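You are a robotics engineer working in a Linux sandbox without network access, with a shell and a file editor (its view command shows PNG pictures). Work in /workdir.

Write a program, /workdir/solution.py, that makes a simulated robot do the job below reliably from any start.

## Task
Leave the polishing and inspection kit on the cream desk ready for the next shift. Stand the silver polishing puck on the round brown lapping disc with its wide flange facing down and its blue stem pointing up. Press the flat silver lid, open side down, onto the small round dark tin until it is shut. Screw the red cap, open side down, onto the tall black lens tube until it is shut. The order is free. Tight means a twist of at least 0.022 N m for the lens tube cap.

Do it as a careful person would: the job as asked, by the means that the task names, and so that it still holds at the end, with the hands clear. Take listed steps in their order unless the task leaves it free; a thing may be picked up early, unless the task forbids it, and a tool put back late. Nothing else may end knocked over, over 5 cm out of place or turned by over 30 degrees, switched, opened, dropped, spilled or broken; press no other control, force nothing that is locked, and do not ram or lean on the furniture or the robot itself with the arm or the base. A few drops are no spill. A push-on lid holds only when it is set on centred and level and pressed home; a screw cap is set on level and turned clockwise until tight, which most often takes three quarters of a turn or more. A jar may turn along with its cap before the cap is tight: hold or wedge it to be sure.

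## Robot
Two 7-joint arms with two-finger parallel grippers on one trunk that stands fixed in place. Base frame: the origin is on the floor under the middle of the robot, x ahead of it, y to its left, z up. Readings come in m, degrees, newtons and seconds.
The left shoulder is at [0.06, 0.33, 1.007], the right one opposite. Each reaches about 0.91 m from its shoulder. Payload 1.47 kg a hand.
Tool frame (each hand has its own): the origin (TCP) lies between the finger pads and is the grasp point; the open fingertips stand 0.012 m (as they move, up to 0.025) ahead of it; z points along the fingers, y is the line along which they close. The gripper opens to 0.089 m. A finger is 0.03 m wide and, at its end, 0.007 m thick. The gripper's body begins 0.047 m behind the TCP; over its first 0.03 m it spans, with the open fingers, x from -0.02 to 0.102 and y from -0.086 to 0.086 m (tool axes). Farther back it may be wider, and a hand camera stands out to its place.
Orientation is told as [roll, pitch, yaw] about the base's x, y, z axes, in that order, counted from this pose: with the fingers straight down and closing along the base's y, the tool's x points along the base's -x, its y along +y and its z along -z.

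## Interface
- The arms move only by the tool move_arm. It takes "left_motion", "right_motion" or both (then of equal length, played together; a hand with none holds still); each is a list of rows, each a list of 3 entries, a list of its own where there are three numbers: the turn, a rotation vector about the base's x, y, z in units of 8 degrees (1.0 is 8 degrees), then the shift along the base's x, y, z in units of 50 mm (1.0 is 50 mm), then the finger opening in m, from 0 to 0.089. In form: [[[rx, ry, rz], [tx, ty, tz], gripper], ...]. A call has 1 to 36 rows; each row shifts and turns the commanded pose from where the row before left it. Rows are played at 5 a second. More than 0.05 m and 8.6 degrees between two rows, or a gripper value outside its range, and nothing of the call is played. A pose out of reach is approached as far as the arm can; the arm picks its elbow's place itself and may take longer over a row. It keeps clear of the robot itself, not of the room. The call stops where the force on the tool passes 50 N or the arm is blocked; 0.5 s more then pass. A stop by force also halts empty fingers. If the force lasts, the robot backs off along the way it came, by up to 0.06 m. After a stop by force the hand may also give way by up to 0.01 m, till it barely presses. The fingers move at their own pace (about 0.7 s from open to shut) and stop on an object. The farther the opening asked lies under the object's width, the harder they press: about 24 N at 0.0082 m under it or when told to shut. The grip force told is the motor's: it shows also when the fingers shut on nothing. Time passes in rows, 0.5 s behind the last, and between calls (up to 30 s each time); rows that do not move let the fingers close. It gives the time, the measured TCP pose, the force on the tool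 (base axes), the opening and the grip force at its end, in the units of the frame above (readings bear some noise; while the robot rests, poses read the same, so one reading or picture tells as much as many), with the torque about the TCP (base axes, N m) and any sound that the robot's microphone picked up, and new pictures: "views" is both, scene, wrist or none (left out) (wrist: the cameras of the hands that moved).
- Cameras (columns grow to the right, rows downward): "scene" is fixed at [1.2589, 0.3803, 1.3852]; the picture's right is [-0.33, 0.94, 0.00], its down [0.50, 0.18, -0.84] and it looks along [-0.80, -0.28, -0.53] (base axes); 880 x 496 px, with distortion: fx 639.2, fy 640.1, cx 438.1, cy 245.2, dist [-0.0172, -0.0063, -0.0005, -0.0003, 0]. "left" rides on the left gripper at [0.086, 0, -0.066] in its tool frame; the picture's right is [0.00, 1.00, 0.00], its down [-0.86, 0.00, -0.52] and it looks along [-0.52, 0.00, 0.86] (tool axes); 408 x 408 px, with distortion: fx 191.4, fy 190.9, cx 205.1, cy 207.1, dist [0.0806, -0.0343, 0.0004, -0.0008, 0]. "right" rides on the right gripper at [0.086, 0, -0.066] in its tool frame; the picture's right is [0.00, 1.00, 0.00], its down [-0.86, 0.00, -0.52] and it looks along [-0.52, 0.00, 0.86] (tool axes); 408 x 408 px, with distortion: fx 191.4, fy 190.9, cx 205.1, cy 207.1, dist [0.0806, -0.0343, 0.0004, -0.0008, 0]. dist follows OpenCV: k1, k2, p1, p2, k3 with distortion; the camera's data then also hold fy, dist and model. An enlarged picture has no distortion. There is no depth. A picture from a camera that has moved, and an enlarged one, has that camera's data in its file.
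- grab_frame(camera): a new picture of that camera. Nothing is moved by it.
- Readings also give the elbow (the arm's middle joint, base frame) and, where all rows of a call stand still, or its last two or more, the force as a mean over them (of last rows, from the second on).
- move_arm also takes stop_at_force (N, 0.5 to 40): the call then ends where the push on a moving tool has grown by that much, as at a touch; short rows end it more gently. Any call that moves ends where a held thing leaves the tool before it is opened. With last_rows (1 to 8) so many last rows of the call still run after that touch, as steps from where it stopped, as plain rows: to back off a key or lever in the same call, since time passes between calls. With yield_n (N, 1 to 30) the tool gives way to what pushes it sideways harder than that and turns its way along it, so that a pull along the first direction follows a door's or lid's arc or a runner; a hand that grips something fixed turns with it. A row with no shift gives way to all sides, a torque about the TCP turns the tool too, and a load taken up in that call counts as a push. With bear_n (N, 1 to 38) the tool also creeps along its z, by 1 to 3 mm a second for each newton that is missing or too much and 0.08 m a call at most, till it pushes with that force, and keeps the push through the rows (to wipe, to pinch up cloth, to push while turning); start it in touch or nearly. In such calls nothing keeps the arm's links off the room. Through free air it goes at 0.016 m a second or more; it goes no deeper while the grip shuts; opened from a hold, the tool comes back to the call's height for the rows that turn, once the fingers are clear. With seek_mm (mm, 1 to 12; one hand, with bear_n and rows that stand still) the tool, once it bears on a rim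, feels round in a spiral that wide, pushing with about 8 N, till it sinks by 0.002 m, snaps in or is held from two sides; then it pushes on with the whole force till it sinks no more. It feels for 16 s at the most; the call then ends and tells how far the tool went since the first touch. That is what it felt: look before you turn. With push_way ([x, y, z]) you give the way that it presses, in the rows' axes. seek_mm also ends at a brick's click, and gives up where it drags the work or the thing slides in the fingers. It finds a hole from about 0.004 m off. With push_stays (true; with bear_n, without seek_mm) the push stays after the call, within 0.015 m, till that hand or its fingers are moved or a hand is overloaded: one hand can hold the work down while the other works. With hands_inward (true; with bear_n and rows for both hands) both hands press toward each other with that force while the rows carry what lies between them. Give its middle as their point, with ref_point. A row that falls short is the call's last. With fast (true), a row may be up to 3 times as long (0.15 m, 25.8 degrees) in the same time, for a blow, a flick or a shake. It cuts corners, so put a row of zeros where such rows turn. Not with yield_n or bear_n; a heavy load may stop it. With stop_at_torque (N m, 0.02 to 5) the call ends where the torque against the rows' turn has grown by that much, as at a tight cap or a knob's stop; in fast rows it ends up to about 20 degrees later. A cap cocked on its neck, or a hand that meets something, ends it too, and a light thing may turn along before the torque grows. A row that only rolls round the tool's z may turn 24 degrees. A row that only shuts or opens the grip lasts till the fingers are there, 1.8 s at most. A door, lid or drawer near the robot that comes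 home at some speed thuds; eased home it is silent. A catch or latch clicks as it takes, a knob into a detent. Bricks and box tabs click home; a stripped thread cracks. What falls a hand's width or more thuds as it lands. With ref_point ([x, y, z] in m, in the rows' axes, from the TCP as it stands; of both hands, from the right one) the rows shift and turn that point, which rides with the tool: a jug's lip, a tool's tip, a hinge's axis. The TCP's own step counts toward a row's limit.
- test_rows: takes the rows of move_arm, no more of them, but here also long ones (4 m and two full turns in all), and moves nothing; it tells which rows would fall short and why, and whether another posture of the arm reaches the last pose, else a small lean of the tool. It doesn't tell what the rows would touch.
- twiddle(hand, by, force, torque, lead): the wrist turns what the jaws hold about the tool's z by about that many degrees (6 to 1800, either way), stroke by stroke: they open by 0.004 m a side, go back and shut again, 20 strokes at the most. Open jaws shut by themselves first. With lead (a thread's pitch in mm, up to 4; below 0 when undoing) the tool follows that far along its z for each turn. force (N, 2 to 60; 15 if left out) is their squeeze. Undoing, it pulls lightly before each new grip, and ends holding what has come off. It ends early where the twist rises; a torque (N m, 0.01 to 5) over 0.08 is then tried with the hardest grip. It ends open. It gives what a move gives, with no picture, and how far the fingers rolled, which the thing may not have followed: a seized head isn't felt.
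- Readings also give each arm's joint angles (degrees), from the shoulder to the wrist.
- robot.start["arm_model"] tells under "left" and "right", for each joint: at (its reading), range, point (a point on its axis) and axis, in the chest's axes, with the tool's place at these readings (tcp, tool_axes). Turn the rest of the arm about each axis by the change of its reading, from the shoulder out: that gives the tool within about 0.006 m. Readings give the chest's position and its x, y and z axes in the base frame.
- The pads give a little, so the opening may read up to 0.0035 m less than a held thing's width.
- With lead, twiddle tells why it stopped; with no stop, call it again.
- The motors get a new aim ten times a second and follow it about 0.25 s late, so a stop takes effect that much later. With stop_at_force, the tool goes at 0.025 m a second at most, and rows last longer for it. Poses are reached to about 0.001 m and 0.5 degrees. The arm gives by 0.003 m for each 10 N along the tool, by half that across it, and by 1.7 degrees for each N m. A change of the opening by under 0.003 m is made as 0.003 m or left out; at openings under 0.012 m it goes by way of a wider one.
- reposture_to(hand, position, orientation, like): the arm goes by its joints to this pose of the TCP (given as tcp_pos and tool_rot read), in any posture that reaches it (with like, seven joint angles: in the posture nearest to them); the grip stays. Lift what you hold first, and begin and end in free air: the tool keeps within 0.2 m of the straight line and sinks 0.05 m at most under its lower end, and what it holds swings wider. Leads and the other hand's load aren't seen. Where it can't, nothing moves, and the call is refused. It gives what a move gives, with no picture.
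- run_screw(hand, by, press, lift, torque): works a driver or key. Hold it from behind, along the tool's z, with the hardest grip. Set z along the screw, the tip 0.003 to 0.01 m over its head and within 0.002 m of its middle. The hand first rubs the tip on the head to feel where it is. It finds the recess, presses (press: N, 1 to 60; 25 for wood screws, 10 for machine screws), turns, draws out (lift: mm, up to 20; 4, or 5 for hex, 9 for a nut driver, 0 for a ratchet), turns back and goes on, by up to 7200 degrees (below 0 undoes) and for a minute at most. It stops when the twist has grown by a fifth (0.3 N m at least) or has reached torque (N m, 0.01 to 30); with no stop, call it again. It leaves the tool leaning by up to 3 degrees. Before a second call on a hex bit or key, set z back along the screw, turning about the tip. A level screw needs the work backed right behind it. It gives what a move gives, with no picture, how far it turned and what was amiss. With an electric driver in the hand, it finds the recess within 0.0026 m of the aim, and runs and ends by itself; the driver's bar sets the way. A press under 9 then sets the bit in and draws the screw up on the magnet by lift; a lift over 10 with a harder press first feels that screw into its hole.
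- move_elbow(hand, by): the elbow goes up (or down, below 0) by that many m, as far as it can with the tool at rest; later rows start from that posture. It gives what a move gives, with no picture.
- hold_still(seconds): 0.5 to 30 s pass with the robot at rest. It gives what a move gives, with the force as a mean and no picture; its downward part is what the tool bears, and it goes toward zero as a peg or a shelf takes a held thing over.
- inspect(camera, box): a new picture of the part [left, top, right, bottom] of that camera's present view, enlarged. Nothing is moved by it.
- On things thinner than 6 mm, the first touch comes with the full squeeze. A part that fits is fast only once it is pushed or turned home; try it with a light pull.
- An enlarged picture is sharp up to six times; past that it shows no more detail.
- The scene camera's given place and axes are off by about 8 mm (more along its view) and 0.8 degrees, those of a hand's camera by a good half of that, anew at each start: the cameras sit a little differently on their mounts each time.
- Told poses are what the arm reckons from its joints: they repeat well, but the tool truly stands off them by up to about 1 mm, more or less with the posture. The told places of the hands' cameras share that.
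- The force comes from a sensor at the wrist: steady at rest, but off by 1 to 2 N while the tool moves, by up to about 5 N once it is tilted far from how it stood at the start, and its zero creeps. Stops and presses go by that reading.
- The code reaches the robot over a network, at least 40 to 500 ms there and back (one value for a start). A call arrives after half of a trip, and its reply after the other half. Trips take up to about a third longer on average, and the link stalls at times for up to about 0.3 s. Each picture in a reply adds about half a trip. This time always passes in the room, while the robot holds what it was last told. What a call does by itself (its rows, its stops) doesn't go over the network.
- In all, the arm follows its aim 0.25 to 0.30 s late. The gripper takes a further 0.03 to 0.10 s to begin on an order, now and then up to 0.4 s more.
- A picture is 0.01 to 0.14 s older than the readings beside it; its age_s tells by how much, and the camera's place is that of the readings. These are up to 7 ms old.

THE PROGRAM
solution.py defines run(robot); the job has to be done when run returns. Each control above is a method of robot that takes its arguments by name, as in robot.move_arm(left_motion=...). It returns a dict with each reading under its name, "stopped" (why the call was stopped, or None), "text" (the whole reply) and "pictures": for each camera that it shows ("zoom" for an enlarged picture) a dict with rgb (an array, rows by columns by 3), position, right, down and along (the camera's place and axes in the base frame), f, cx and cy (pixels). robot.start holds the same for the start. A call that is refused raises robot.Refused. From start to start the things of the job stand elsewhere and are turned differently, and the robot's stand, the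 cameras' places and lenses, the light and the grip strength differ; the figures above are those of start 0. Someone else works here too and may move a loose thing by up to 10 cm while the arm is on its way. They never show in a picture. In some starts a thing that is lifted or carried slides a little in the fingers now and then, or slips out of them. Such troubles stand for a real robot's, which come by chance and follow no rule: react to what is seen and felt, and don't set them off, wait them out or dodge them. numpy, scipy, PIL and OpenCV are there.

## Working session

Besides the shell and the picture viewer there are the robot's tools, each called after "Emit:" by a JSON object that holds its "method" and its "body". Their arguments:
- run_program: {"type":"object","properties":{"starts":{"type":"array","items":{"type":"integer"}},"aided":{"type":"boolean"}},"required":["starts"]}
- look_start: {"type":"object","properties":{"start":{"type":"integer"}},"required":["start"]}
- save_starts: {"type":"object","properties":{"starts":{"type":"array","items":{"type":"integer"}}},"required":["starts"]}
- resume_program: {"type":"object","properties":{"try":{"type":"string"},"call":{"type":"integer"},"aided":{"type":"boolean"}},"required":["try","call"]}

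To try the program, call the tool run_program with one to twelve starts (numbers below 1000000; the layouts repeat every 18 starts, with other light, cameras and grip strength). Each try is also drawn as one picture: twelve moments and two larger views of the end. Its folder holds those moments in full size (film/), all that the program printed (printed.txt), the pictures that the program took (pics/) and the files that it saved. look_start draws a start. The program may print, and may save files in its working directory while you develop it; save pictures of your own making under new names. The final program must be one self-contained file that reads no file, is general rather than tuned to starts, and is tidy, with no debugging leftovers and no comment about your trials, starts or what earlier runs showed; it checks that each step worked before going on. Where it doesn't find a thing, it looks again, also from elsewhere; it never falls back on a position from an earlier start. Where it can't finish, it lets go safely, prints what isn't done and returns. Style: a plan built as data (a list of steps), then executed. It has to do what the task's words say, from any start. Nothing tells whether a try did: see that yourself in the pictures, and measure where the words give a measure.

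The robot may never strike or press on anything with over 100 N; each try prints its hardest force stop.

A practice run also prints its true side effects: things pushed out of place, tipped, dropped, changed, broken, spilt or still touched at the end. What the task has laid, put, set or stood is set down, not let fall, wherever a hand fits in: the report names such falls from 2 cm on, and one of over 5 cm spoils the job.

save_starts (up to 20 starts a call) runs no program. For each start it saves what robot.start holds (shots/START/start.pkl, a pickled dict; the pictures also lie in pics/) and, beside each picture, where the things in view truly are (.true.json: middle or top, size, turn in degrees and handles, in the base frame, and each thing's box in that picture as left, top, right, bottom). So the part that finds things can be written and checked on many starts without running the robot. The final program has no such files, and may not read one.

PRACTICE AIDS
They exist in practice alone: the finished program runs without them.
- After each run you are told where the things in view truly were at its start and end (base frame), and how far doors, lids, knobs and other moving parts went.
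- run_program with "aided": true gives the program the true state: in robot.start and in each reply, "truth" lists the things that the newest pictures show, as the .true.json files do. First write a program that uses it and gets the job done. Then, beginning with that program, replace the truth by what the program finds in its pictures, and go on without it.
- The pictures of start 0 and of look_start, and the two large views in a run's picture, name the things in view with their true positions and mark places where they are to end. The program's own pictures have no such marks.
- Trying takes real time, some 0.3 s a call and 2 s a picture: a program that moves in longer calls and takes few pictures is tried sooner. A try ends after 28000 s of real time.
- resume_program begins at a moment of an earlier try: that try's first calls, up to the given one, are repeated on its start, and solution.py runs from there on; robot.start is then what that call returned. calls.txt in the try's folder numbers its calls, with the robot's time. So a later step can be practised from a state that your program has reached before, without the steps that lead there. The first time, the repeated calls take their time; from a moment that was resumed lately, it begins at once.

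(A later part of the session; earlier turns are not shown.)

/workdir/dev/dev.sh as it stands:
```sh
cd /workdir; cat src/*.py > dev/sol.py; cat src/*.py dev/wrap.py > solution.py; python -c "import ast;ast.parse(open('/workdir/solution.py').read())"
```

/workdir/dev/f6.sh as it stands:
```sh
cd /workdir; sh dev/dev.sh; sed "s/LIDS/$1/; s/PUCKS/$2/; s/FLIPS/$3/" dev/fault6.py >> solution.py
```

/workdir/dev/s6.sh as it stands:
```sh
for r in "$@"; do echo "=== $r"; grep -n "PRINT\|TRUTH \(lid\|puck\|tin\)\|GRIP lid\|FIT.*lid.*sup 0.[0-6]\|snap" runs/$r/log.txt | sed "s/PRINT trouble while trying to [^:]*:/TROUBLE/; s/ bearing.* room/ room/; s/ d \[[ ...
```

```bash
cd /workdir && sed -n 897,1274p solution.py; cat dev/fault6.py
```

```text
    raise Trouble("no clear way was found")


# ------------------------------------------------------------------------------------ the job

class Job:
    """Carries out the steps of a plan with both hands."""

    def __init__(self, robot, plan):
        self.pending = list(plan)
        self.hands = [Hand(robot, name) for name in SIDES]
        self.desk = Desk()
        self.faults = (Trouble, robot.Refused, ValueError, cv2.error)
        self.surveys = itertools.count()
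        self.surveyed = False
        self.felt_heights = []
        self.lifted = set()
        self.refusals = collections.Counter()
        self.threaded = 0

    def run(self):
        """Goes through the pending steps in rounds; a step that meets trouble waits for the next."""
        self.clear(*self.hands)
        for _ in range(ROUNDS):
            for step in list(self.pending):
                try:
                    self.perform(step)
                    self.pending.remove(step)
                    print(f"done: {step.words}")
                except self.faults as trouble:
                    print(f"trouble while trying to {step.words}: {trouble}")
                    self.surveyed = False
                self.clear(*self.hands)
        for step in self.pending:
            print(f"not done: {step.words}")

    def perform(self, step):
        """Looks at the thing, and sets it on its target again until it is centred and finished.
        One that was lifted and never let go has fallen, and is set down anew wherever it lies.
        One that looks alike from both sides and keeps refusing to shut is taken to be upside down."""
        name = step.thing
        if not self.surveyed:
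            self.survey()
        if step.onto not in self.desk.places:
            raise Trouble(f"the {step.onto} was not found")
        if (name in self.lifted or self.desk.doubts[name]) and self.find_leaning(step):
            hand, pose = self.approach(step)
            self.take(hand, name, *pose[3:])
            self.set_on(hand, step)
        if name not in self.desk.places:
            raise Trouble(f"the {name} was not found")
        for _ in range(6):
            hand, pose = self.approach(step)
            upside_down = self.locate(hand, name).shows_hollow(SHAPES[name])
            if self.desk.centred(step) and not upside_down and name not in self.lifted:
                if getattr(self, step.finish)(hand, step):
                    return
                upside_down = self.refusals[name] >= 2
            self.take(hand, name, *pose[3:])
            if upside_down:
                self.turn_over(hand)
            else:
                self.set_on(hand, step)
        raise Trouble(f"the {name} does not seat on the {step.onto}")

    # Getting about

    def unfold(self, hand):
        """Lifts a hand from wherever it is and draws it back to the trunk, without a map."""
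        hand.play(between(hand.pose, at_height(hand.pose, max(hand.tcp[2], 0.95)), 0.035))
        hand.play(between(hand.pose, np.r_[min(hand.tcp[0], 0.45), hand.tcp[1], 1.12, hand.pose[3:]], 0.035))
        hand.play(between(hand.pose, np.r_[0.42, 0.36 * hand.side, 1.17, hand.pose[3:]], 0.035))

    def parked(self, hand):
        return np.linalg.norm(hand.ready_pose(PARK * hand.side)[:3] - hand.tcp) < 0.01

    def in_the_way(self, hand, *without):
        return self.desk.obstacles(*without, hand.load and hand.load.name)

    def go(self, hand, goal):
        """Takes a hand to a pose: high above the small things if empty, as low as can be if not."""
        if self.parked(hand):
            hand.repose(hand.ready_pose(hand.bearing(goal)))
        lowest = goal[2] if hand.load else max(self.desk.height + TRANSIT, min(goal[2], hand.tcp[2]))
        hand.move(*route(self.in_the_way(hand), hand, goal, lowest, self.desk.front()))

    def hover(self, hand, pose):
        """Goes to this pose, or as far above it as leaves room all round."""
        obstacles = self.in_the_way(hand)
        options = [hand.drawn_in(shifted(pose, rise * UP)) for rise in np.arange(0, 0.12, 0.01)]
        self.go(hand, next((option for option in options
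                            if clearance(obstacles, hand, option, hand.gap, hand.load) > MARGIN), options[-1]))

    def clear(self, *hands):
        """Puts back what these hands still hold and parks them; if that fails, by the plainest way."""
        for hand, plain in itertools.product(hands, (False, False, True, True)):
            try:
                if hand.load:
                    self.put_down(hand, hand.pose if plain else hand.load.source)
                if self.parked(hand):
                    continue
                if plain or self.desk.height is None:
                    self.unfold(hand)
                else:
                    self.go(hand, hand.ready_pose(hand.bearing(hand.tcp)))
                hand.repose(hand.ready_pose(PARK * hand.side))
            except self.faults as trouble:
                print(f"trouble while clearing the {hand.name} hand: {trouble}")
                self.surveyed = False

    # Finding the things

    def survey(self):
        """Sweeps both cameras over the desk; each is calibrated the first time."""
        wanted = [step for step in self.pending if not self.desk.raised(step.thing)]
        number = next(self.surveys)
        self.desk.digest([self.sweep(hand, number) for hand in self.hands], wanted)
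        if any(hand.mount is None for hand in self.hands):
            for hand in self.hands:
                if hand.mount is None:
                    self.calibrate(hand)
            self.level(np.mean([hand.fit_mount() for hand in self.hands]))
            self.desk.digest([self.sweep(hand, number) for hand in self.hands], wanted)
        self.surveyed = True

    def sweep(self, hand, number):
        """Views from a zigzag of stations, which lie elsewhere from one survey to the next."""
        stations = [np.array([0.43 + 0.06 * ((k + number) % 2), hand.side * (0.02 + 0.07 * k),
                              1.19 + 0.02 * (number % 3), 0, 48]) for k in range(8)]
        hand.opening, views = 0.0, []
        hand.repose(hand.ready_pose(hand.bearing(stations[0])))
        for station in stations:
            hand.move(station)
            views.append(hand.look())
        hand.move(hand.ready_pose(PARK * hand.side))
        return views

    def calibrate(self, hand):
        """Looks at the most accessible thing from several sides to learn the camera's true mount."""
        obstacles, options = self.desk.obstacles(), []
        for (name, foot), middle in itertools.product(self.desk.places.items(), (0, -40, 40)):
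            poses = [pose_for(foot + SHAPES[name].height * UP, offset, hand.bearing(foot) + middle + swing, tilt)
                     for swing, tilt, offset in CALIBRATION_VIEWS]
            poses = [pose for pose in poses if hand.reaches(pose) and clearance(obstacles, hand, pose, 0.05) > 0.03]
            merit = len(poses) + MARKS[name] - np.linalg.norm(foot - hand.shoulder)
            options.append((merit - 2 * len(self.desk.doubts[name]), name, poses))
        _, name, poses = max(options, key=lambda option: option[0], default=(0, None, []))
        if len(poses) < 4:
            raise Trouble(f"the {hand.name} camera has nothing to be calibrated on")
        hand.grip(0.05)
        hand.sightings, foot = [], self.desk.places[name]
        try:
            for pose in poses:
                self.go(hand, pose)
                hand.sightings.append(hand.measure(name, foot, 0.028, 0.02))
                if hand.sightings[-1].support < FAIR_FIT:
                    raise Trouble(f"the {hand.name} camera does not see the {name}")
                foot = np.mean([sighting.foot for sighting in hand.sightings], 0)
            hand.fit_mount()
        except Trouble:
            self.desk.doubts[name].append(foot)
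            raise
        self.clear(hand)

    def level(self, height):
        """Takes a better height of the desk, which also pins down how the cameras sit."""
        self.desk.level(height)
        for hand in self.hands:
            hand.fit_mount(height)

    def locate(self, hand, name):
        """Measures a thing at its known place from close by. After a poor fit it looks again from
        higher up; two poor fits count only if they agree."""
        place, good = self.desk.places[name], SHAPES[name].support
        sighting = first = hand.measure(name, place, 0.012)
        if first.support < good:
            hand.move(hand.drawn_in(shifted(hand.pose, 0.025 * UP)))
            second = hand.measure(name, place, 0.02)
            agree = np.linalg.norm((second.foot - first.foot)[:2]) < 0.0016
            sighting = max(first, second, key=lambda each: each.support)
            if sighting.support < (FAIR_FIT if agree else good):
                raise self.desk.lose(name)
        self.desk.places[name] = at_height(sighting.foot, place[2])
        return sighting

    def find_leaning(self, step):
        """Looks all round the target. If the thing leans on its rim, notes where and returns True."""
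        shape, base = SHAPES[step.thing], self.desk.places[step.onto]
        ways = list(ways_to_lean(shape, SHAPES[step.onto], base))
        stances = [(*best_stance(self.desk.obstacles(), hand, base, OVERLOOK, 0, 0.0), hand) for hand in self.hands]
        _, pose, hand = max(stances, key=lambda stance: stance[0] - np.linalg.norm(base - stance[2].shoulder))
        if pose is None or not ways:
            return False
        hand.grip(0.0)
        self.hover(hand, pose)
        view = hand.close_up(step.onto, base, 2 * shape.radius)
        best = max((fit_leaning(view, shape, *way) for way in ways), key=lambda sighting: sighting.support)
        place = at_height((best.foot + best.top) / 2, self.desk.height)
        if best.support < max(fit_shape(view, shape, place, 0.012, 0.002).support, LEANING_FIT):
            return False
        self.desk.note_leaning(step.thing, place)
        return True

    # Taking and setting down

    def approach(self, step):
        """Brings an open hand over the thing. Returns that hand and the pose of its grip."""
        hand, pose = self.choose_grip(step)
        self.clear(*[other for other in self.hands if other is not hand])
        hand.grip(GRIPS[step.thing].opening)
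        self.hover(hand, shifted(pose, HOVER * UP))
        return hand, pose

    def choose_grip(self, step):
        """The hand and pose that take the thing so that it can also be set on its target."""
        grip, best = GRIPS[step.thing], (-np.inf, None, None)
        source, target = self.desk.places[step.thing], self.desk.seat(step)
        at_target = self.desk.obstacles(step.thing, step.onto)
        at_source = at_target if self.desk.raised(step.thing) else self.desk.obstacles(step.thing)
        for hand, tilt in itertools.product(self.hands, grip.tilts):
            merit, pose = best_stance(at_source, hand, source, grip.offset(tilt), tilt, grip.opening)
            merit += best_stance(at_target, hand, target, grip.offset(tilt), tilt, grip.opening)[0]
            merit -= np.linalg.norm(target - hand.shoulder) + 0.2 * self.parked(hand)
            best = max(best, (merit, hand, pose), key=lambda option: option[0])
        if best[1] is None:
            raise Trouble(f"no grip takes the {step.thing} to the {step.onto}")
        return best[1:]

    def take(self, hand, name, heading, tilt):
        """Comes down round a measured thing from above and shuts the fingers on it. A flat thing
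        on the desk is taken as low as can be, so the fingertips feel for the desk first."""
        grip, foot = GRIPS[name], self.desk.places[name]
        pose = pose_for(foot, grip.offset(tilt), heading, tilt)
        feels = grip.tips < 0.005 and foot[2] < self.desk.height + 0.01
        hand.move(hand.drawn_in(at_height(pose, hand.tcp[2])))
        if feels:
            touch = foot[2] + tip_ahead(hand.gap) * np.cos(np.radians(tilt)) + 0.016 * abs(np.sin(np.radians(tilt)))
            if not hand.touch_down(at_height(pose, touch), 0.007):
                raise self.desk.lose(name)
            foot, pose = foot + (hand.tcp[2] - touch) * UP, shifted(pose, (hand.tcp[2] - touch) * UP)
        else:
            pose[2] -= 0.002
            hand.move(pose, guarded=True)
        hand.settle(pose)
        self.clasp(hand, name, foot)
        if feels and not self.desk.raised(name):
            self.felt_heights.append(foot[2])
            self.level(min(self.felt_heights))

    def clasp(self, hand, name, foot):
        """Shuts the fingers, and checks by their opening that they hold the thing."""
        hand.grip(0.0)
        if abs(hand.gap - GRIPS[name].width) > 0.004:
            hand.grip(GRIPS[name].opening)
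            raise self.desk.lose(name)
        hand.load = Load(name, (foot - hand.tcp) @ hand.axes * [1, 0, 1], hand.pose)
        self.lifted.add(name)

    def set_on(self, hand, step):
        """Carries the held thing to its target, measures that, sets the thing on it and lets go."""
        grip = GRIPS[step.thing]
        _, pose = best_stance(self.in_the_way(hand, step.onto), hand, self.desk.seat(step), hand.load.offset,
                              hand.pose[4], grip.opening)
        if pose is None:
            raise Trouble(f"there is no room for the hand at the {step.onto}")
        self.hover(hand, shifted(pose, (slack(step.thing) + 1.2 * MARGIN) * UP - grip.short * heading_way(pose[3])))
        self.locate(hand, step.onto)
        self.land(hand, step, *pose[3:])
        self.release(hand)

    def land(self, hand, step, heading, tilt):
        """Brings the held thing over its seat and lowers it until it touches."""
        seat = self.desk.places[step.thing] = self.desk.seat(step)
        pose = pose_for(seat, hand.load.offset, heading, tilt)
        hand.move(hand.drawn_in(at_height(pose, hand.tcp[2])))
        if not hand.touch_down(pose, slack(step.thing) + 0.004):
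            raise self.desk.lose(step.onto)

    def release(self, hand):
        name, hand.load = hand.load.name, None
        self.lifted.remove(name)
        hand.grip(GRIPS[name].opening)

    def put_down(self, hand, pose):
        """Takes the held thing over to this pose and lowers it until it rests on something."""
        name = hand.load.name
        if pose is not hand.pose:
            self.go(hand, hand.drawn_in(at_height(pose, max(hand.tcp[2], pose[2] + slack(name) + MARGIN))))
        drop = hand.load_foot()[2] - self.desk.height
        hand.touch_down(shifted(hand.pose, -drop * UP), drop)
        foot = hand.load_foot()
        self.desk.places[name] = foot if foot[2] > self.desk.height + slack(name) else at_height(foot, self.desk.height)
        self.release(hand)

    def turn_over(self, hand):
        """Puts the held thing down at a roomy spot and turns it over there in two quarter turns."""
        name, lift = hand.load.name, 0.02 * UP
        spot, heading = room_to_turn(self.in_the_way(hand), hand, name, self.desk.spots_near(hand.load_foot()))
        self.put_down(hand, pose_for(spot, hand.load.offset, heading, hand.pose[4]))
        self.refusals[name] = 0
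        for start, end in quarter_turns(name, self.desk.places[name], heading):
            hand.move(shifted(hand.pose, lift), shifted(start, lift))
            hand.touch_down(start, 0.006)
            hand.move(shifted(hand.pose, 0.002 * UP))
            self.clasp(hand, name, self.desk.places[name])
            hand.move(shifted(hand.pose, lift), shifted(end, lift))
            hand.touch_down(end, 0.008)
            self.release(hand)

    # Finishing a step: the hand hovers over the centred thing; the result is whether it holds

    def leave(self, hand, step):
        """Makes sure that the target is still under the thing."""
        self.locate(hand, step.onto)
        return self.desk.centred(step)

    def press(self, hand, step):
        """Presses the lid's middle with the shut fingers, harder each time, until it snaps."""
        above, heading, tilt = hand.pose[2:]
        tip = [-0.013 * np.sign(tilt) * (abs(tilt) > 1.5), 0, tip_ahead(0)]
        hand.grip(0.0)
        if not hand.touch_down(pose_for(self.desk.top_of(step.thing), tip, heading, tilt), 0.005):
            raise self.desk.lose(step.thing)
        for force in (10, 18, 25, 32, 38):
            hand.bear([hand.pose] * 10, force)
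            shut = any(each.heard_snap for each in self.hands)
            if shut:
                break
        hand.move(shifted(hand.pose, -0.03 * hand.push_way()))
        hand.move(at_height(hand.pose, above))
        hand.grip(GRIPS[step.thing].opening)
        self.locate(hand, step.thing)
        self.refusals[step.thing] += not shut
        return shut

    def free_headings(self, hand, step):
        """The first and last heading between which the hand can turn clockwise round the cap."""
        obstacles, grip = self.desk.obstacles(step.thing, step.onto), GRIPS[step.thing]
        foot, (start, tilt) = self.desk.places[step.thing], hand.pose[3:]

        def last(heading, way):
            pose = pose_for(foot, grip.offset(tilt), heading + way, tilt)
            free = all(hand.reaches(place) and clearance(obstacles, hand, place, grip.opening) > MARGIN
                       for place in (pose, shifted(pose, 0.03 * UP)))
            return last(heading + way, way) if free else heading

        return last(start, 5), last(start, -5)

    def screw(self, hand, step):
        """Turns the cap clockwise in strokes, bearing down so that the desk holds the tube. The cap
        is shut when it has run freely on the thread and then takes the wanted twist; one that binds
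        at once has missed the thread."""
        first, last = self.free_headings(hand, step)
        offset, tilt = GRIPS[step.thing].offset(hand.pose[4]), hand.pose[4]
        for _ in range(int(800 / max(first - last, 40)) + 3):
            force = BEAR * (1.6 if self.threaded > 450 else 1)
            hand.move(*hand.round_about(offset, first))
            self.locate(hand, step.thing)
            self.take(hand, step.thing, first, tilt)
            hand.bear([hand.pose] * 8, force)
            binds = hand.bear(hand.round_about(hand.load.offset, last), force, stop_at_torque=TIGHT)["stopped"]
            self.threaded += first - hand.pose[3]
            missed = binds and self.threaded < FREE_RUN
            tight = binds and not missed and hand.pose[3] > last + 15 and hand.try_twist(15, force) >= TIGHT
            hand.ease_off()
            self.desk.places[step.thing][:2] = self.desk.places[step.onto][:2] = hand.load_foot()[:2]
            self.release(hand)
            hand.move(hand.drawn_in(shifted(hand.pose, 0.04 * UP)))
            if missed:
                self.threaded = 0
            if missed or tight:
                self.locate(hand, step.thing)
                return tight
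        raise Trouble("the cap does not come tight")


def run(robot):
    Job(robot, PLAN).run()


# forced drops on the target's rim, and a forced flip of the lid
_rng = np.random.default_rng(int(_tm.time() * 1000) % 100000 + __import__('os').getpid())
_D = {'lid': LIDS, 'puck': PUCKS, 'a': _rng.uniform(0, 360), 'flip': FLIPS}
_la = Job.land
def _l(s, hand, step, heading, tilt):
    if _D.get(step.thing) and not _D.pop('skip' + step.thing, 0):
        _D[step.thing] -= 1; seat = s.desk.seat(step)
        d = _rng.uniform(23, 34) if step.thing == 'lid' else _rng.uniform(63, 72)
        for _ in range(50):
            _D['a'] += _rng.uniform(70, 110); p = at_height(pose_for(seat + d / 1000 * heading_way(_D['a']), hand.load.offset, heading, tilt), hand.tcp[2])
            if (seat + d / 1000 * heading_way(_D['a']))[0] > 0.53 and hand.reaches(p) and all(clearance(s.in_the_way(hand), hand, q, 0.06, hand.load) > 0.006 for q in between(hand.pose, p, 0.01)): break
        hand.move(p)
        L('PRINT drop', step.thing, round(d), round(_D['a']) % 360); hand.load = None; hand.grip(0.06); hand.grip(0.0)
        raise Trouble('forced drop')
    return _la(s, hand, step, heading, tilt)
Job.land = _l
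_so = Job.set_on
def _s(s, hand, step):
    if step.thing == 'lid' and _D['flip']:
        _D['flip'] -= 1; L('PRINT forced flip'); return s.turn_over(hand)
    return _so(s, hand, step)
Job.set_on = _s
Job.screw = lambda s, hand, step: True
_fl = fit_leaning
def fit_leaning(*a):
    global fit_shape
    keep = fit_shape; fit_shape = _fit
    try: r = _fl(*a)
    finally: fit_shape = keep
    _S.setdefault('leans', []).append(r); return r
_le = Job.find_leaning
def _lean(s, step):
    _S['leans'] = []; t = _tm.process_time(); r = _le(s, step); _D['skip' + step.thing] = r
    if _S['leans']:
        b = max(_S['leans'], key=lambda x: x.support); tr = _T.get(_N[step.thing])
        L('PRINT LEAN', step.thing, r, len(_S['leans']), f'{b.support:.2f} tilt {np.degrees(np.arccos((b.top - b.foot)[2] / np.linalg.norm(b.top - b.foot))):.0f} {_tm.process_time() - t:.0f}s', *(['true', tr['tilt'], _f((b.top + b.foot) / 2 - tr['centre'], 1000, 0)] if tr else []))
        _pk.dump((dict(vars(b.view), log=(np.exp(b.view.log) - 20).round().astype(np.uint8)), step.thing, dict(s.desk.places), tr), open(f"lean{_S['n']}.pkl", 'wb'))
    return r
Job.find_leaning = _lean
```

```bash
cd /workdir && sh dev/f6.sh 0 0 1 && python3 -c "import ast;ast.parse(open('solution.py').read())" && echo ok
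```

```text
ok
```

Emit:
{"method": "run_program", "body": {"starts": [140,141,143,146], "aided": true}}

```text
start 140: the program ran to its end; ended at 590 s after 321 calls; force stops 0; side effects: none; picture: runs/040_start140/film.png
truly, at the start (base frame, m): polishing puck middle [0.586, 0.3, 0.771], turned -7.0 degrees; lapping disc middle [0.675, 0.165, 0.752], turned 123.0 degrees; gel tin middle [0.545, 0.062, 0.758], turned -105.0 degrees; extra long lens tube middle [0.729, -0.329, 0.8], turned -145.0 degrees; microscope head middle [0.762, 0.363, 1.02], slid to 0.0238 (shut 0.0, open 0.024); stereo microscope power button middle [0.633, 0.433, 0.778], slid to -0.0 (shut 0.0, open 0.002); stereo microscope middle [0.766, 0.363, 0.916], turned -90.0 degrees; microscope focus knob middle [0.866, 0.325, 0.9], turned to 297.5 degrees (shut 0.0, open 300.0); lens tube cap middle [0.57, -0.239, 0.756], turned -90.0 degrees; mounted lens middle [0.6, 0.503, 0.756], turned -90.0 degrees; gel tin lid middle [0.58, -0.059, 0.752], turned -90.0 degrees; parts box middle [0.76, -0.039, 0.775], turned -90.0 degrees; lens case middle [0.655, -0.33, 0.761], turned -90.0 degrees; parts box middle [0.672, -0.451, 0.8], turned -96.0 degrees; tied patch cord middle [0.918, 0.097, 0.755], turned -95.0 degrees
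truly, at the end (base frame, m): polishing puck middle [0.676, 0.165, 0.775], turned -9.0 degrees; lapping disc middle [0.675, 0.165, 0.752], turned 123.0 degrees; gel tin middle [0.547, 0.061, 0.758], turned -105.0 degrees; extra long lens tube middle [0.728, -0.328, 0.8], turned -143.0 degrees; mounted lens middle [0.6, 0.503, 0.756], turned -90.0 degrees; microscope head middle [0.762, 0.363, 1.02], slid to 0.0238 (shut 0.0, open 0.024); parts box middle [0.672, -0.451, 0.8], turned -96.0 degrees; microscope zoom knob middle [0.786, 0.41, 1.01], turned to 0.0 degrees (shut 0.0, open 120.0); lens tube cap middle [0.728, -0.328, 0.858], turned -100.0 degrees; lens case middle [0.655, -0.33, 0.761], turned -90.0 degrees
truly, parts that move: microscope head slides from 0 (shut) to 24 (open) mm: 23.8 at the start, 23.8 to 23.8 on the way, 23.8 at the end; stereo microscope power button slides from 0 (shut) to 2 (open) mm: -0 at the start, -0 to -0 on the way, -0 at the end; microscope focus knob turns from 0 (shut) to 300 (open) degrees: 297.5 at the start, 297.5 to 297.5 on the way, 297.5 at the end; microscope zoom knob turns from 0 (shut) to 120 (open) degrees: 0 at the start, 0 to 0 on the way, 0 at the end
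done: press the lid onto the tin
done: screw the cap onto the lens tube
done: stand the puck on the lapping disc

start 141: the program ran to its end; ended at 1163 s after 658 calls; force stops 0; side effects: tape tin/cap on the floor; picture: runs/040_start141/film.png
truly, at the start (base frame, m): polishing puck middle [0.649, 0.14, 0.771], turned 1.0 degrees; lapping disc middle [0.756, 0.155, 0.752], turned 173.0 degrees; gel tin middle [0.597, -0.027, 0.758], turned 74.0 degrees; extra long lens tube middle [0.591, -0.212, 0.8], turned 10.0 degrees; lens tube cap middle [0.529, -0.35, 0.756], turned -90.0 degrees; mounted lens middle [0.6, 0.503, 0.756], turned -90.0 degrees; gel tin lid middle [0.539, -0.17, 0.752], turned -90.0 degrees; spare lamp supply current dial middle [0.444, 0.863, 0.848], turned to 0.0 degrees (shut 0.0, open 180.0); stereo microscope power button middle [0.633, 0.433, 0.778], slid to -0.0 (shut 0.0, open 0.002); spare amplifier middle [0.62, 0.89, 1.03], turned -108.0 degrees; microscope head middle [0.762, 0.363, 1.02], slid to 0.0238 (shut 0.0, open 0.024); lens case middle [0.614, -0.441, 0.761], turned -90.0 degrees
truly, at the end (base frame, m): polishing puck middle [0.756, 0.153, 0.775], turned 4.0 degrees; lapping disc middle [0.756, 0.155, 0.752], turned 173.0 degrees; gel tin middle [0.597, -0.027, 0.758], turned 74.0 degrees; extra long lens tube middle [0.591, -0.212, 0.8], turned 10.0 degrees; parts box middle [0.631, -0.562, 0.8], turned -96.0 degrees; mounted lens middle [0.6, 0.503, 0.756], turned -90.0 degrees; lens case middle [0.614, -0.441, 0.761], turned -90.0 degrees; microscope head middle [0.762, 0.363, 1.02], slid to 0.0238 (shut 0.0, open 0.024); microscope zoom knob middle [0.786, 0.41, 1.01],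 turned to 0.0 degrees (shut 0.0, open 120.0); lens tube cap middle [0.591, -0.212, 0.858], turned -76.0 degrees; spare lamp supply current dial middle [0.444, 0.863, 0.848], turned to 0.0 degrees (shut 0.0, open 180.0)
truly, parts that move: spare lamp supply current dial turns from 0 (shut) to 180 (open) degrees: 0 at the start, 0 to 0 on the way, 0 at the end; stereo microscope power button slides from 0 (shut) to 2 (open) mm: -0 at the start, -0 to -0 on the way, -0 at the end; microscope head slides from 0 (shut) to 24 (open) mm: 23.8 at the start, 23.8 to 23.8 on the way, 23.8 at the end; microscope zoom knob turns from 0 (shut) to 120 (open) degrees: 0 at the start, 0 to 0 on the way, 0 at the end; microscope focus knob turns from 0 (shut) to 300 (open) degrees: 297.5 at the start, 297.5 to 297.5 on the way, 297.5 at the end
trouble while trying to press the lid onto the tin: the lid is not where it was expected
done: screw the cap onto the lens tube
done: stand the puck on the lapping disc
trouble while trying to press the lid onto the tin: the lid is not where it was expected
trouble while trying to press the lid onto the tin: no grip takes the lid to the tin
trouble while trying to press the lid onto the tin: no grip takes the lid to the tin
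trouble while trying to press the lid onto the tin: no grip takes the lid to the tin
trouble while trying to press the lid onto the tin: no grip takes the lid to the tin
trouble while trying to press the lid onto the tin: no grip takes the lid to the tin
trouble while trying to press the lid onto the tin: no grip takes the lid to the tin
trouble while trying to press the lid onto the tin: no grip takes the lid to the tin
trouble while trying to press the lid onto the tin: no grip takes the lid to the tin
trouble while trying to press the lid onto the tin: no grip takes the lid to the tin
trouble while trying to press the lid onto the tin: no grip takes the lid to the tin
not done: press the lid onto the tin

start 143: the program ran to its end; ended at 557 s after 311 calls; force stops 0; side effects: none; picture: runs/040_start143/film.png
truly, at the start (base frame, m): polishing puck middle [0.695, -0.083, 0.771], turned -91.0 degrees; lapping disc middle [0.683, 0.131, 0.752], turned 159.0 degrees; gel tin middle [0.589, -0.107, 0.758], turned 88.0 degrees; extra long lens tube middle [0.673, -0.45, 0.8], turned -7.0 degrees; lens tube cap middle [0.67, -0.35, 0.756], turned -90.0 degrees; gel tin lid middle [0.68, -0.17, 0.752], turned -90.0 degrees; microscope head middle [0.762, 0.363, 1.02], slid to 0.0238 (shut 0.0, open 0.024); lens case middle [0.755, -0.441, 0.761], turned -90.0 degrees; stereo microscope power button middle [0.633, 0.433, 0.778], slid to -0.0 (shut 0.0, open 0.002)
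truly, at the end (base frame, m): polishing puck middle [0.683, 0.13, 0.775], turned -76.0 degrees; lapping disc middle [0.683, 0.131, 0.752], turned 159.0 degrees; gel tin middle [0.592, -0.106, 0.758], turned 87.0 degrees; extra long lens tube middle [0.674, -0.452, 0.8], turned -10.0 degrees; lens tube cap middle [0.674, -0.452, 0.858], turned -70.0 degrees; mounted lens middle [0.6, 0.503, 0.756], turned -90.0 degrees; microscope head middle [0.762, 0.363, 1.02], slid to 0.0238 (shut 0.0, open 0.024); microscope zoom knob middle [0.786, 0.41, 1.01], turned to 0.0 degrees (shut 0.0, open 120.0)
truly, parts that move: microscope head slides from 0 (shut) to 24 (open) mm: 23.8 at the start, 23.8 to 23.8 on the way, 23.8 at the end; stereo microscope power button slides from 0 (shut) to 2 (open) mm: -0 at the start, -0 to -0 on the way, -0 at the end; microscope zoom knob turns from 0 (shut) to 120 (open) degrees: 0 at the start, 0 to 0 on the way, 0 at the end; microscope focus knob turns from 0 (shut) to 300 (open) degrees: 297.5 at the start, 297.5 to 297.5 on the way, 297.5 at the end
done: press the lid onto the tin
done: screw the cap onto the lens tube
done: stand the puck on the lapping disc

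start 146: the program ran to its end; ended at 563 s after 306 calls; force stops 0; side effects: none; picture: runs/040_start146/film.png
truly, at the start (base frame, m): polishing puck middle [0.849, -0.042, 0.771], turned -38.0 degrees; lapping disc middle [0.702, 0.092, 0.752], turned 6.0 degrees; gel tin middle [0.652, -0.096, 0.758], turned 34.0 degrees; extra long lens tube middle [0.598, -0.381, 0.8], turned 85.0 degrees; mounted lens middle [0.65, 0.453, 0.756], turned -90.0 degrees; spare amplifier middle [0.67, 0.84, 1.03], turned -108.0 degrees; stereo microscope power button middle [0.683, 0.383, 0.778], slid to -0.0 (shut 0.0, open 0.002); spare lamp supply middle [0.67, 0.84, 0.85], turned -108.0 degrees; microscope zoom knob middle [0.836, 0.36, 1.01], turned to 0.0 degrees (shut 0.0, open 120.0); microscope head middle [0.812, 0.313, 1.02], slid to 0.0238 (shut 0.0, open 0.024); lens tube cap middle [0.691, -0.4, 0.756], turned -90.0 degrees; stereo microscope middle [0.816, 0.313, 0.916], turned -90.0 degrees; gel tin lid middle [0.701, -0.22, 0.752], turned -90.0 degrees
truly, at the end (base frame, m): polishing puck middle [0.702, 0.092, 0.775], turned 5.0 degrees; lapping disc middle [0.702, 0.092, 0.752], turned 6.0 degrees; gel tin middle [0.652, -0.097, 0.758], turned 33.0 degrees; extra long lens tube middle [0.599, -0.383, 0.8], turned 84.0 degrees; lens tube cap middle [0.599, -0.383, 0.858], turned -89.0 degrees; mounted lens middle [0.65, 0.453, 0.756], turned -90.0 degrees; spare lamp supply current dial middle [0.494, 0.813, 0.848], turned to 0.0 degrees (shut 0.0, open 180.0); spare amplifier middle [0.67, 0.84, 1.03], turned -108.0 degrees; microscope head middle [0.812, 0.313, 1.02], slid to 0.0238 (shut 0.0, open 0.024)
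truly, parts that move: stereo microscope power button slides from 0 (shut) to 2 (open) mm: -0 at the start, -0 to -0 on the way, -0 at the end; microscope zoom knob turns from 0 (shut) to 120 (open) degrees: 0 at the start, 0 to 0 on the way, 0 at the end; microscope head slides from 0 (shut) to 24 (open) mm: 23.8 at the start, 23.8 to 23.8 on the way, 23.8 at the end; spare lamp supply current dial turns from 0 (shut) to 180 (open) degrees: 0 at the start, 0 to 0 on the way, 0 at the end; microscope focus knob turns from 0 (shut) to 300 (open) degrees: 297.5 at the start, 297.5 to 297.5 on the way, 297.5 at the end
done: press the lid onto the tin
done: screw the cap onto the lens tube
done: stand the puck on the lapping disc
```

```bash
cd /workdir && sh dev/s6.sh 040_start140 040_start141 040_start143 040_start146
```

```text
=== 040_start140
89:GRIP lid left [-36.7 0.0] room 31.0|102:forced flip|120:TRUTH lid [0.542, -0.061, 0.771] tilt 90|127:TRUTH lid [0.547, -0.065, 0.771] tilt 90|133:TRUTH lid [0.543, -0.07, 0.752] tilt 180|135:GRIP lid left [-39.2 0.0] room 40.0|155:GRIP lid left [-28.9 0.0] room 7.9|185:GRIP lid left [-28.9 0.0] room 7.9|225:TRUTH lid [0.537, 0.134, 0.771] tilt 90|233:TRUTH lid [0.543, 0.137, 0.771] tilt 90|239:TRUTH lid [0.545, 0.132, 0.752] tilt 0|241:GRIP lid left [-61.9 0.0] room 28.5|263:GRIP lid left [-28.9 0.0] room 7.9|273:SNAP|278:done: press the lid onto the tin|309:done: screw the cap onto the lens tube|337:done: stand the puck on the lapping disc|
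=== 040_start141
89:GRIP lid right [108.7 -5.0] room 13.6|101:forced flip|125:TROUBLE the lid is not where it was expected|176:done: screw the cap onto the lens tube|200:done: stand the puck on the lapping disc|206:FIT 21 lid [600.61 -29.83 748.57] sup 0.43 true [0.525, -0.106] 0.745 79|207:LEAN lid False 225 0.22 tilt 40 8s true 79 [87 83 -0]|208:GRIP lid left [98.2 0.0] room 25.1|214:FIT 22 lid [603.59 499.42 748.05] sup 0.26 true [0.525, -0.106] 0.745 79|216:FIT 23 lid [604.46 500.46 749.53] sup 0.24 true [0.525, -0.106] 0.745 79|217:TROUBLE the lid is not where it was expected|244:FIT 24 lid [600.66 -29.60 748.05] sup 0.40 true [0.525, -0.106] 0.745 79|245:LEAN lid False 225 0.21 tilt 40 8s true 79 [88 83 2]|246:TROUBLE no grip takes the lid to the tin|273:FIT 25 lid [592.96 -35.69 751.64] sup 0.40 true [0.525, -0.106] 0.745 79|274:LEAN lid False 225 0.23 tilt 40 8s true 79 [59 58 -5]|275:TROUBLE no grip takes the lid to the tin|302:FIT 26 lid [594.95 -12.55 750.44] sup 0.17 true [0.525, -0.106] 0.745 79|303:LEAN lid False 225 0.20 tilt 40 8s true 79 [60 105 -7]|304:TROUBLE no grip takes the lid to the tin|331:FIT 27 lid [599.88 -29.11 752.05] sup 0.47 true [0.525, -0.106] 0.745 79|332:LEAN lid False 225 0.22 tilt 40 8s true 79 [87 87 2]|333:TROUBLE no grip takes the lid to the tin|360:FIT 28 lid [627.70 -45.47 751.75] sup 0.19 true [0.525, -0.106] 0.745 79|361:LEAN lid False 225 0.20 tilt 22 8s true 79 [105 67 -7]|362:TROUBLE no grip takes the lid to the tin|389:FIT 29 lid [597.29 -29.25 749.04] sup 0.52 true [0.525, -0.106] 0.745 79|390:LEAN lid False 225 0.24 tilt 40 7s true 79 [84 89 3]|391:TROUBLE no grip takes the lid to the tin|418:FIT 30 lid [599.47 -28.98 751.89] sup 0.45 true [0.525, -0.106] 0.745 79|419:LEAN lid False 225 0.22 tilt 40 7s true 79 [86 87 1]|420:TROUBLE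 no grip takes the lid to the tin|447:FIT 31 lid [599.07 -29.54 751.70] sup 0.52 true [0.525, -0.106] 0.745 79|448:LEAN lid False 225 0.21 tilt 40 6s true 79 [86 86 3]|449:TROUBLE no grip takes the lid to the tin|476:FIT 32 lid [597.87 -28.22 748.87] sup 0.53 true [0.525, -0.106] 0.745 79|477:LEAN lid False 225 0.23 tilt 40 7s true 79 [85 90 -0]|478:TROUBLE no grip takes the lid to the tin|505:FIT 33 lid [584.94 -29.78 752.05] sup 0.18 true [0.525, -0.106] 0.745 79|506:LEAN lid False 225 0.21 tilt 33 8s true 79 [47 64 -6]|507:TROUBLE no grip takes the lid to the tin|510:not done: press the lid onto the tin|
=== 040_start143
89:GRIP lid right [34.5 0.0] room 28.0|105:forced flip|119:TRUTH lid [0.627, -0.173, 0.771] tilt 90|121:TRUTH lid [0.632, -0.171, 0.771] tilt 90|133:TRUTH lid [0.629, -0.162, 0.752] tilt 180|135:GRIP lid right [-24.2 0.0] room 26.8|154:GRIP lid right [22.7 0.0] room 8.1|186:GRIP lid right [22.7 0.0] room 8.1|222:TRUTH lid [0.596, -0.172, 0.771] tilt 90|224:TRUTH lid [0.587, -0.17, 0.771] tilt 90|229:TRUTH lid [0.592, -0.17, 0.771] tilt 90|235:TRUTH lid [0.593, -0.163, 0.752] tilt 0|237:GRIP lid right [76.9 0.0] room 25.1|258:GRIP lid right [22.7 0.0] room 8.1|268:SNAP|273:done: press the lid onto the tin|300:done: screw the cap onto the lens tube|326:done: stand the puck on the lapping disc|
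=== 040_start146
89:GRIP lid right [9.8 0.0] room 36.2|104:forced flip|119:TRUTH lid [0.679, -0.212, 0.771] tilt 90|125:TRUTH lid [0.674, -0.217, 0.771] tilt 90|131:TRUTH lid [0.68, -0.223, 0.752] tilt 180|133:GRIP lid right [10.3 0.0] room 40.0|155:GRIP lid right [21.5 0.0] room 8.0|183:GRIP lid right [21.5 0.0] room 8.0|229:TRUTH lid [0.6, -0.08, 0.752] tilt 0|231:GRIP lid right [-14.8 0.0] room 28.4|251:GRIP lid right [21.5 0.0] room 8.0|259:SNAP|264:done: press the lid onto the tin|291:done: screw the cap onto the lens tube|318:done: stand the puck on the lapping disc|
```

View /workdir/runs/040_start141/film.png

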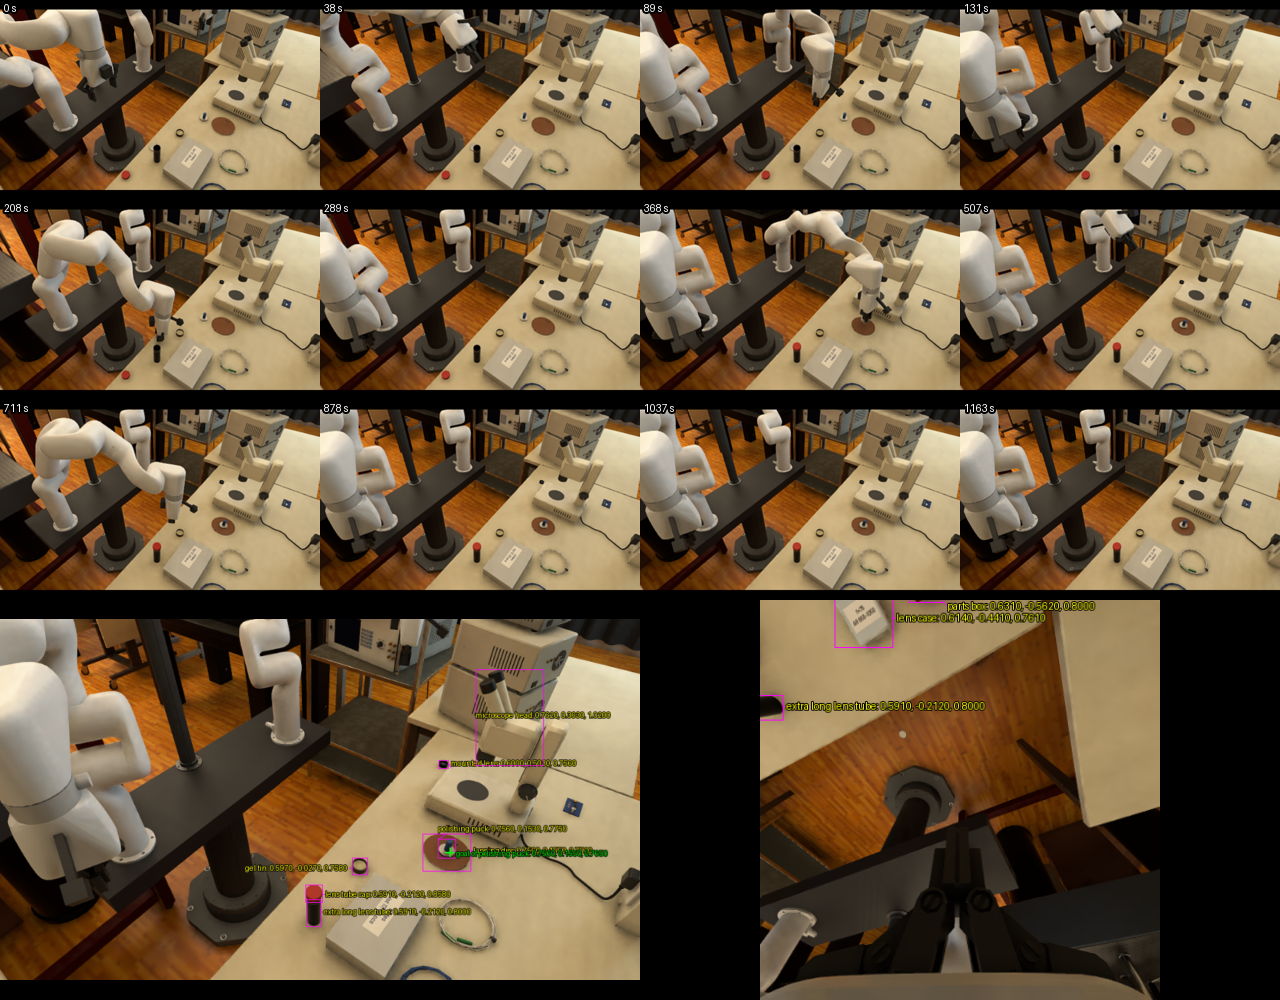

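```bash
cd /workdir && sed -n 100,127p runs/040_start141/log.txt | cut -c1-230; echo; sed -n 102,134p runs/040_start140/log.txt | cut -c1-200
```

```text
   REMOUNT right [2.1 -0.5 -1.0] [-0.60 0.26 0.00] z750.0
PRINT forced flip
   HELD lid [-0.4 -0.8 0.5] tilt 0
122 202s r move<go<put_down 11 [524.2 -105.6 792.3] [0.2 -5.1 -134.3] F [-0.2 0.0 0.0] Tz 0.0 g 42.3 j3/7 -7 -20 
123 208s r touch_down<put_down<turn_over 35 3 [524.6 -105.4 775.3] [0.2 -5.1 -134.3] F [0.0 -0.1 0.7] Tz 0.0 g 42.3 j3/7 -6 -20 row 28: force changed 
124 209s r grip<release<put_down 2 [524.6 -105.4 775.3] [0.2 -5.1 -134.3] F [0.0 -0.1 0.5] Tz 0.0 g 53.6 0.0 j3/7 -6 -20 
125 213s r move<turn_over<_s 10 [519.8 -110.9 792.1] [0.0 62.0 -134.0] F [1.1 3.5 1.7] Tz -0.23 g 53.6 j3/7 69 -90 
126 215s r move<touch_down<turn_over 3 5 [518.9 -112.4 779.4] [0.0 62.0 -134.0] F [0.9 3.4 1.6] Tz -0.24 g 53.6 j3/7 67 -91 
127 216s r move<settle<touch_down 1 [518.1 -111.8 778.4] [0.1 62.0 -134.0] F [0.6 3.5 1.7] Tz -0.27 g 53.6 j3/7 66 -91 
128 216s r move<settle<touch_down 1 [519.4 -111.0 778.4] [0.0 62.0 -134.0] F [1.1 3.6 1.5] Tz -0.24 g 53.6 j3/7 67 -91 
129 219s r touch_down<turn_over<_s 19 3 [518.9 -111.6 773.8] [0.0 62.0 -134.1] F [1.3 3.7 2.4] Tz -0.25 g 53.6 j3/7 66 -91 row 11: force changed 
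130 220s r move<turn_over<_s 1 [518.8 -111.2 776.0] [0.0 62.0 -134.1] F [1.0 3.7 2.0] Tz -0.25 g 53.6 j3/7 66 -90 
131 222s r grip<clasp<turn_over 2 [518.9 -111.2 776.1] [0.0 62.0 -134.0] F [0.8 3.7 1.8] Tz -0.28 g 42.0 27.8 j3/7 66 -90 
   HELD lid [2.3 -0.7 -2.5] tilt 79
132 226s r move<turn_over<_s 15 [541.1 -89.5 802.5] [0.1 -28.1 -134.4] F [-0.3 -0.5 -0.2] Tz -0.01 g 42.0 j3/7 -15 -19 
133 227s r move<touch_down<turn_over 3 5 [541.2 -88.5 790.3] [0.1 -28.0 -134.4] F [0.0 -0.6 -0.1] Tz -0.03 g 42.0 j3/7 -14 -19 
134 230s r touch_down<turn_over<_s 21 3 [541.3 -88.3 783.0] [0.1 -28.1 -134.4] F [-0.1 -0.7 0.2] Tz -0.03 g 42.0 j3/7 -14 -19 row 15: force changed 
135 232s r grip<release<turn_over 2 [541.3 -88.3 783.0] [0.1 -28.1 -134.4] F [0.0 -0.4 -0.1] Tz -0.02 g 53.6 0.1 j3/7 -14 -19  heard: thud
136 236s r move<turn_over<_s 14 [515.1 -115.7 800.9] [0.5 62.1 -133.6] F [1.1 3.7 1.8] Tz -0.23 g 53.6 j3/7 72 -95 
137 237s r move<touch_down<turn_over 3 5 [515.3 -115.6 785.5] [0.5 62.1 -133.7] F [1.0 3.5 1.5] Tz -0.24 g 53.6 j3/7 69 -96 
138 238s r move<settle<touch_down 1 [514.7 -115.3 786.7] [-0.7 62.1 -134.7] F [0.8 3.5 1.5] Tz -0.26 g 53.6 j3/7 70 -96 
139 242s r touch_down<turn_over<_s 20 3 [514.4 -115.1 773.7] [0.0 62.2 -134.9] F [1.2 4.0 4.2] Tz -0.26 g 53.6 j3/7 68 -96 
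140 243s r move<turn_over<_s 1 [514.4 -115.1 773.8] [0.0 62.2 -134.9] F [1.5 3.9 2.3] Tz -0.26 g 53.6 j3/7 68 -96 
141 245s r grip<clasp<turn_over 2 [514.1 -115.2 774.9] [0.0 62.3 -134.8] F [0.8 3.6 3.8] Tz -0.27 g 0.0 22.9 j3/7 68 -96 
142 246s r grip<clasp<turn_over 2 [513.9 -115.1 774.4] [-0.3 61.8 -135.0] F [1.0 3.5 1.4] Tz -0.25 g 54.1 0.1 j3/7 68 -96 
PRINT trouble while trying to press the lid onto the tin: the lid is not where it was expected
143 251s r move<go<clear 18 [402.9 -167.5 1077.6] [0.2 0.2 -154.4] F [-0.1 0.2 0.0] Tz -0.01 g 54.1 j3/7 94 -144 
144 255s r repose<clear<run 0 [404.6 -491.0 1076.9] [-0.1 0.2 154.8] F [-0.1 0.2 0.3] Tz -0.01 g 54.1 j3/7 -2 1 

PRINT forced flip
   HELD lid [1.4 -0.6 -0.2] tilt 0
123 216s l move<go<put_down 14 [545.2 -65.9 791.2] [-0.1 0.1 60.9] F [0.1 -0.5 -0.1] Tz 0.0 g 42.0 j3/7 15 -72 
124 222s l touch_down<put_down<turn_over 34 3 [545.0 -65.9 774.7] [0.0 0.1 61.0] F [-0.1 -0.4 0.6] Tz 0.01 g 42.0 j3/7 15 -72 row 28: force changed 
125 223s l grip<release<put_down 2 [545.0 -65.9 774.7] [0.0 0.1 61.0] F [-0.1 -0.5 0.3] Tz 0.01 g 53.6 0.0 j3/7 15 -72 
126 226s l move<turn_over<_s 10 [550.3 -55.1 793.3] [-0.1 62.2 60.5] F [0.1 -0.1 -0.3] Tz 0.03 g 53.6 j3/7 46 -116 
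127 227s l move<touch_down<turn_over 3 5 [550.4 -55.9 778.2] [-0.6 61.8 60.4] F [0.2 -0.2 -0.3] Tz 0.02 g 53.6 j3/7 45 -117 
128 228s l move<settle<touch_down 1 [550.3 -56.0 779.7] [0.1 62.2 61.0] F [0.3 -0.1 -0.2] Tz 0.02 g 53.6 j3/7 45 -117 
129 229s l move<settle<touch_down 1 [551.7 -55.8 778.7] [0.1 62.2 61.0] F [0.2 -0.5 -0.4] Tz -0.01 g 53.6 j3/7 45 -117 
130 230s l move<settle<touch_down 1 [550.4 -55.8 779.1] [0.1 61.5 60.6] F [0.1 -0.1 -0.2] Tz 0.04 g 53.6 j3/7 45 -117 
131 233s l touch_down<turn_over<_s 19 3 [550.5 -55.5 773.6] [0.1 61.5 60.5] F [0.0 -0.1 0.3] Tz 0.05 g 53.6 j3/7 45 -117 row 12: force changed 
132 234s l move<turn_over<_s 1 [550.5 -55.8 775.6] [0.0 61.5 61.0] F [0.2 0.0 -0.3] Tz 0.03 g 53.6 j3/7 45 -117 
133 235s l grip<clasp<turn_over 2 [550.4 -55.7 775.6] [0.1 61.5 61.0] F [0.2 0.1 -0.4] Tz 0.03 g 41.6 21.8 j3/7 45 -117 
   HELD lid [1.8 -0.0 -4.2] tilt 89
134 239s l move<turn_over<_s 14 [534.8 -82.3 801.5] [0.1 -27.9 60.9] F [0.1 -0.4 0.0] Tz 0.01 g 41.6 j3/7 4 -56 
135 241s l move<touch_down<turn_over 3 5 [534.6 -83.8 791.7] [0.1 -27.9 60.9] F [-0.1 -0.3 -0.1] Tz 0.0 g 41.6 j3/7 4 -55 
136 241s l move<settle<touch_down 1 [535.4 -83.5 791.4] [-0.3 -28.2 60.6] F [-0.1 -0.8 -0.2] Tz 0.02 g 41.6 j3/7 4 -55 
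137 245s l touch_down<turn_over<_s 22 3 [535.3 -83.6 784.1] [0.1 -28.1 60.5] F [-0.3 -0.4 0.5] Tz -0.01 g 41.6 j3/7 4 -55 row 14: force changed 
   TRUTH lid [0.546, -0.064, 0.771] [0.542, -0.061, 0.771] tilt 90
138 246s l grip<release<turn_over 2 [535.2 -83.6 784.0] [0.2 -28.1 60.5] F [-0.1 -0.5 0.1] Tz 0.01 g 54.4 0.0 j3/7 4 -55 
139 250s l move<turn_over<_s 14 [553.8 -52.0 802.4] [0.2 61.9 61.0] F [0.0 -0.2 -0.4] Tz 0.03 g 54.4 j3/7 46 -115 
140 251s l move<touch_down<turn_over 4 5 [553.4 -49.7 785.6] [-0.3 62.2 60.6] F [-0.2 0.0 -0.5] Tz 0.08 g 54.4 j3/7 46 -117 
141 252s l move<settle<touch_down 1 [553.5 -50.8 787.1] [0.5 61.8 61.3] F [-0.1 0.3 -0.2] Tz 0.08 g 54.4 j3/7 46 -116 
142 257s l touch_down<turn_over<_s 20 3 [553.3 -51.4 773.5] [0.3 61.8 61.6] F [-0.3 0.0 0.4] Tz 0.05 g 54.4 j3/7 45 -117 
143 258s l move<turn_over<_s 1 [553.1 -51.0 775.0] [-0.3 62.1 61.1] F [-0.2 0.2 -0.4] Tz 0.08 g 54.4 j3/7 45 -117 
   TRUTH lid [0.541, -0.061, 0.77] [0.547, -0.065, 0.771] tilt 90
144 260s l grip<clasp<turn_over 2 [553.7 -51.7 776.0] [-0.3 62.1 61.1] F [0.1 0.3 -0.4] Tz 0.06 g 41.2 21.9 j3/7 45 -117 
   HELD lid [20.6 -0.3 -1.2] tilt 178
145 264s l move<turn_over<_s 15 [540.7 -73.4 793.2] [-0.3 -28.2 60.7] F [-0.3 -0.5 -0.1] Tz -0.01 g 41.2 j3/7 4 -56 
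146 265s l move<touch_down<turn_over 3 5 [539.8 -74.3 781.3] [-0.3 -28.1 61.2] F [-0.3 -0.6 0.1] Tz 0.0 g 41.2 j3/7 4 -55 
147 267s l touch_down<turn_over<_s 22 3 [540.5 -74.1 778.6] [0.2 -27.8 61.0] F [-0.3 -0.2 0.7] Tz 0.0 g 41.2 j3/7 4 -55 row 8: force changed 
   TRUTH lid [0.543, -0.069, 0.763] [0.543, -0.07, 0.752] tilt 180
148 268s l grip<release<turn_over 2 [540.5 -74.1 778.6] [0.2 -27.8 61.0] F [-0.1 -0.5 0.2] Tz 0.01 g 54.0 0.0 j3/7 4 -55 
```

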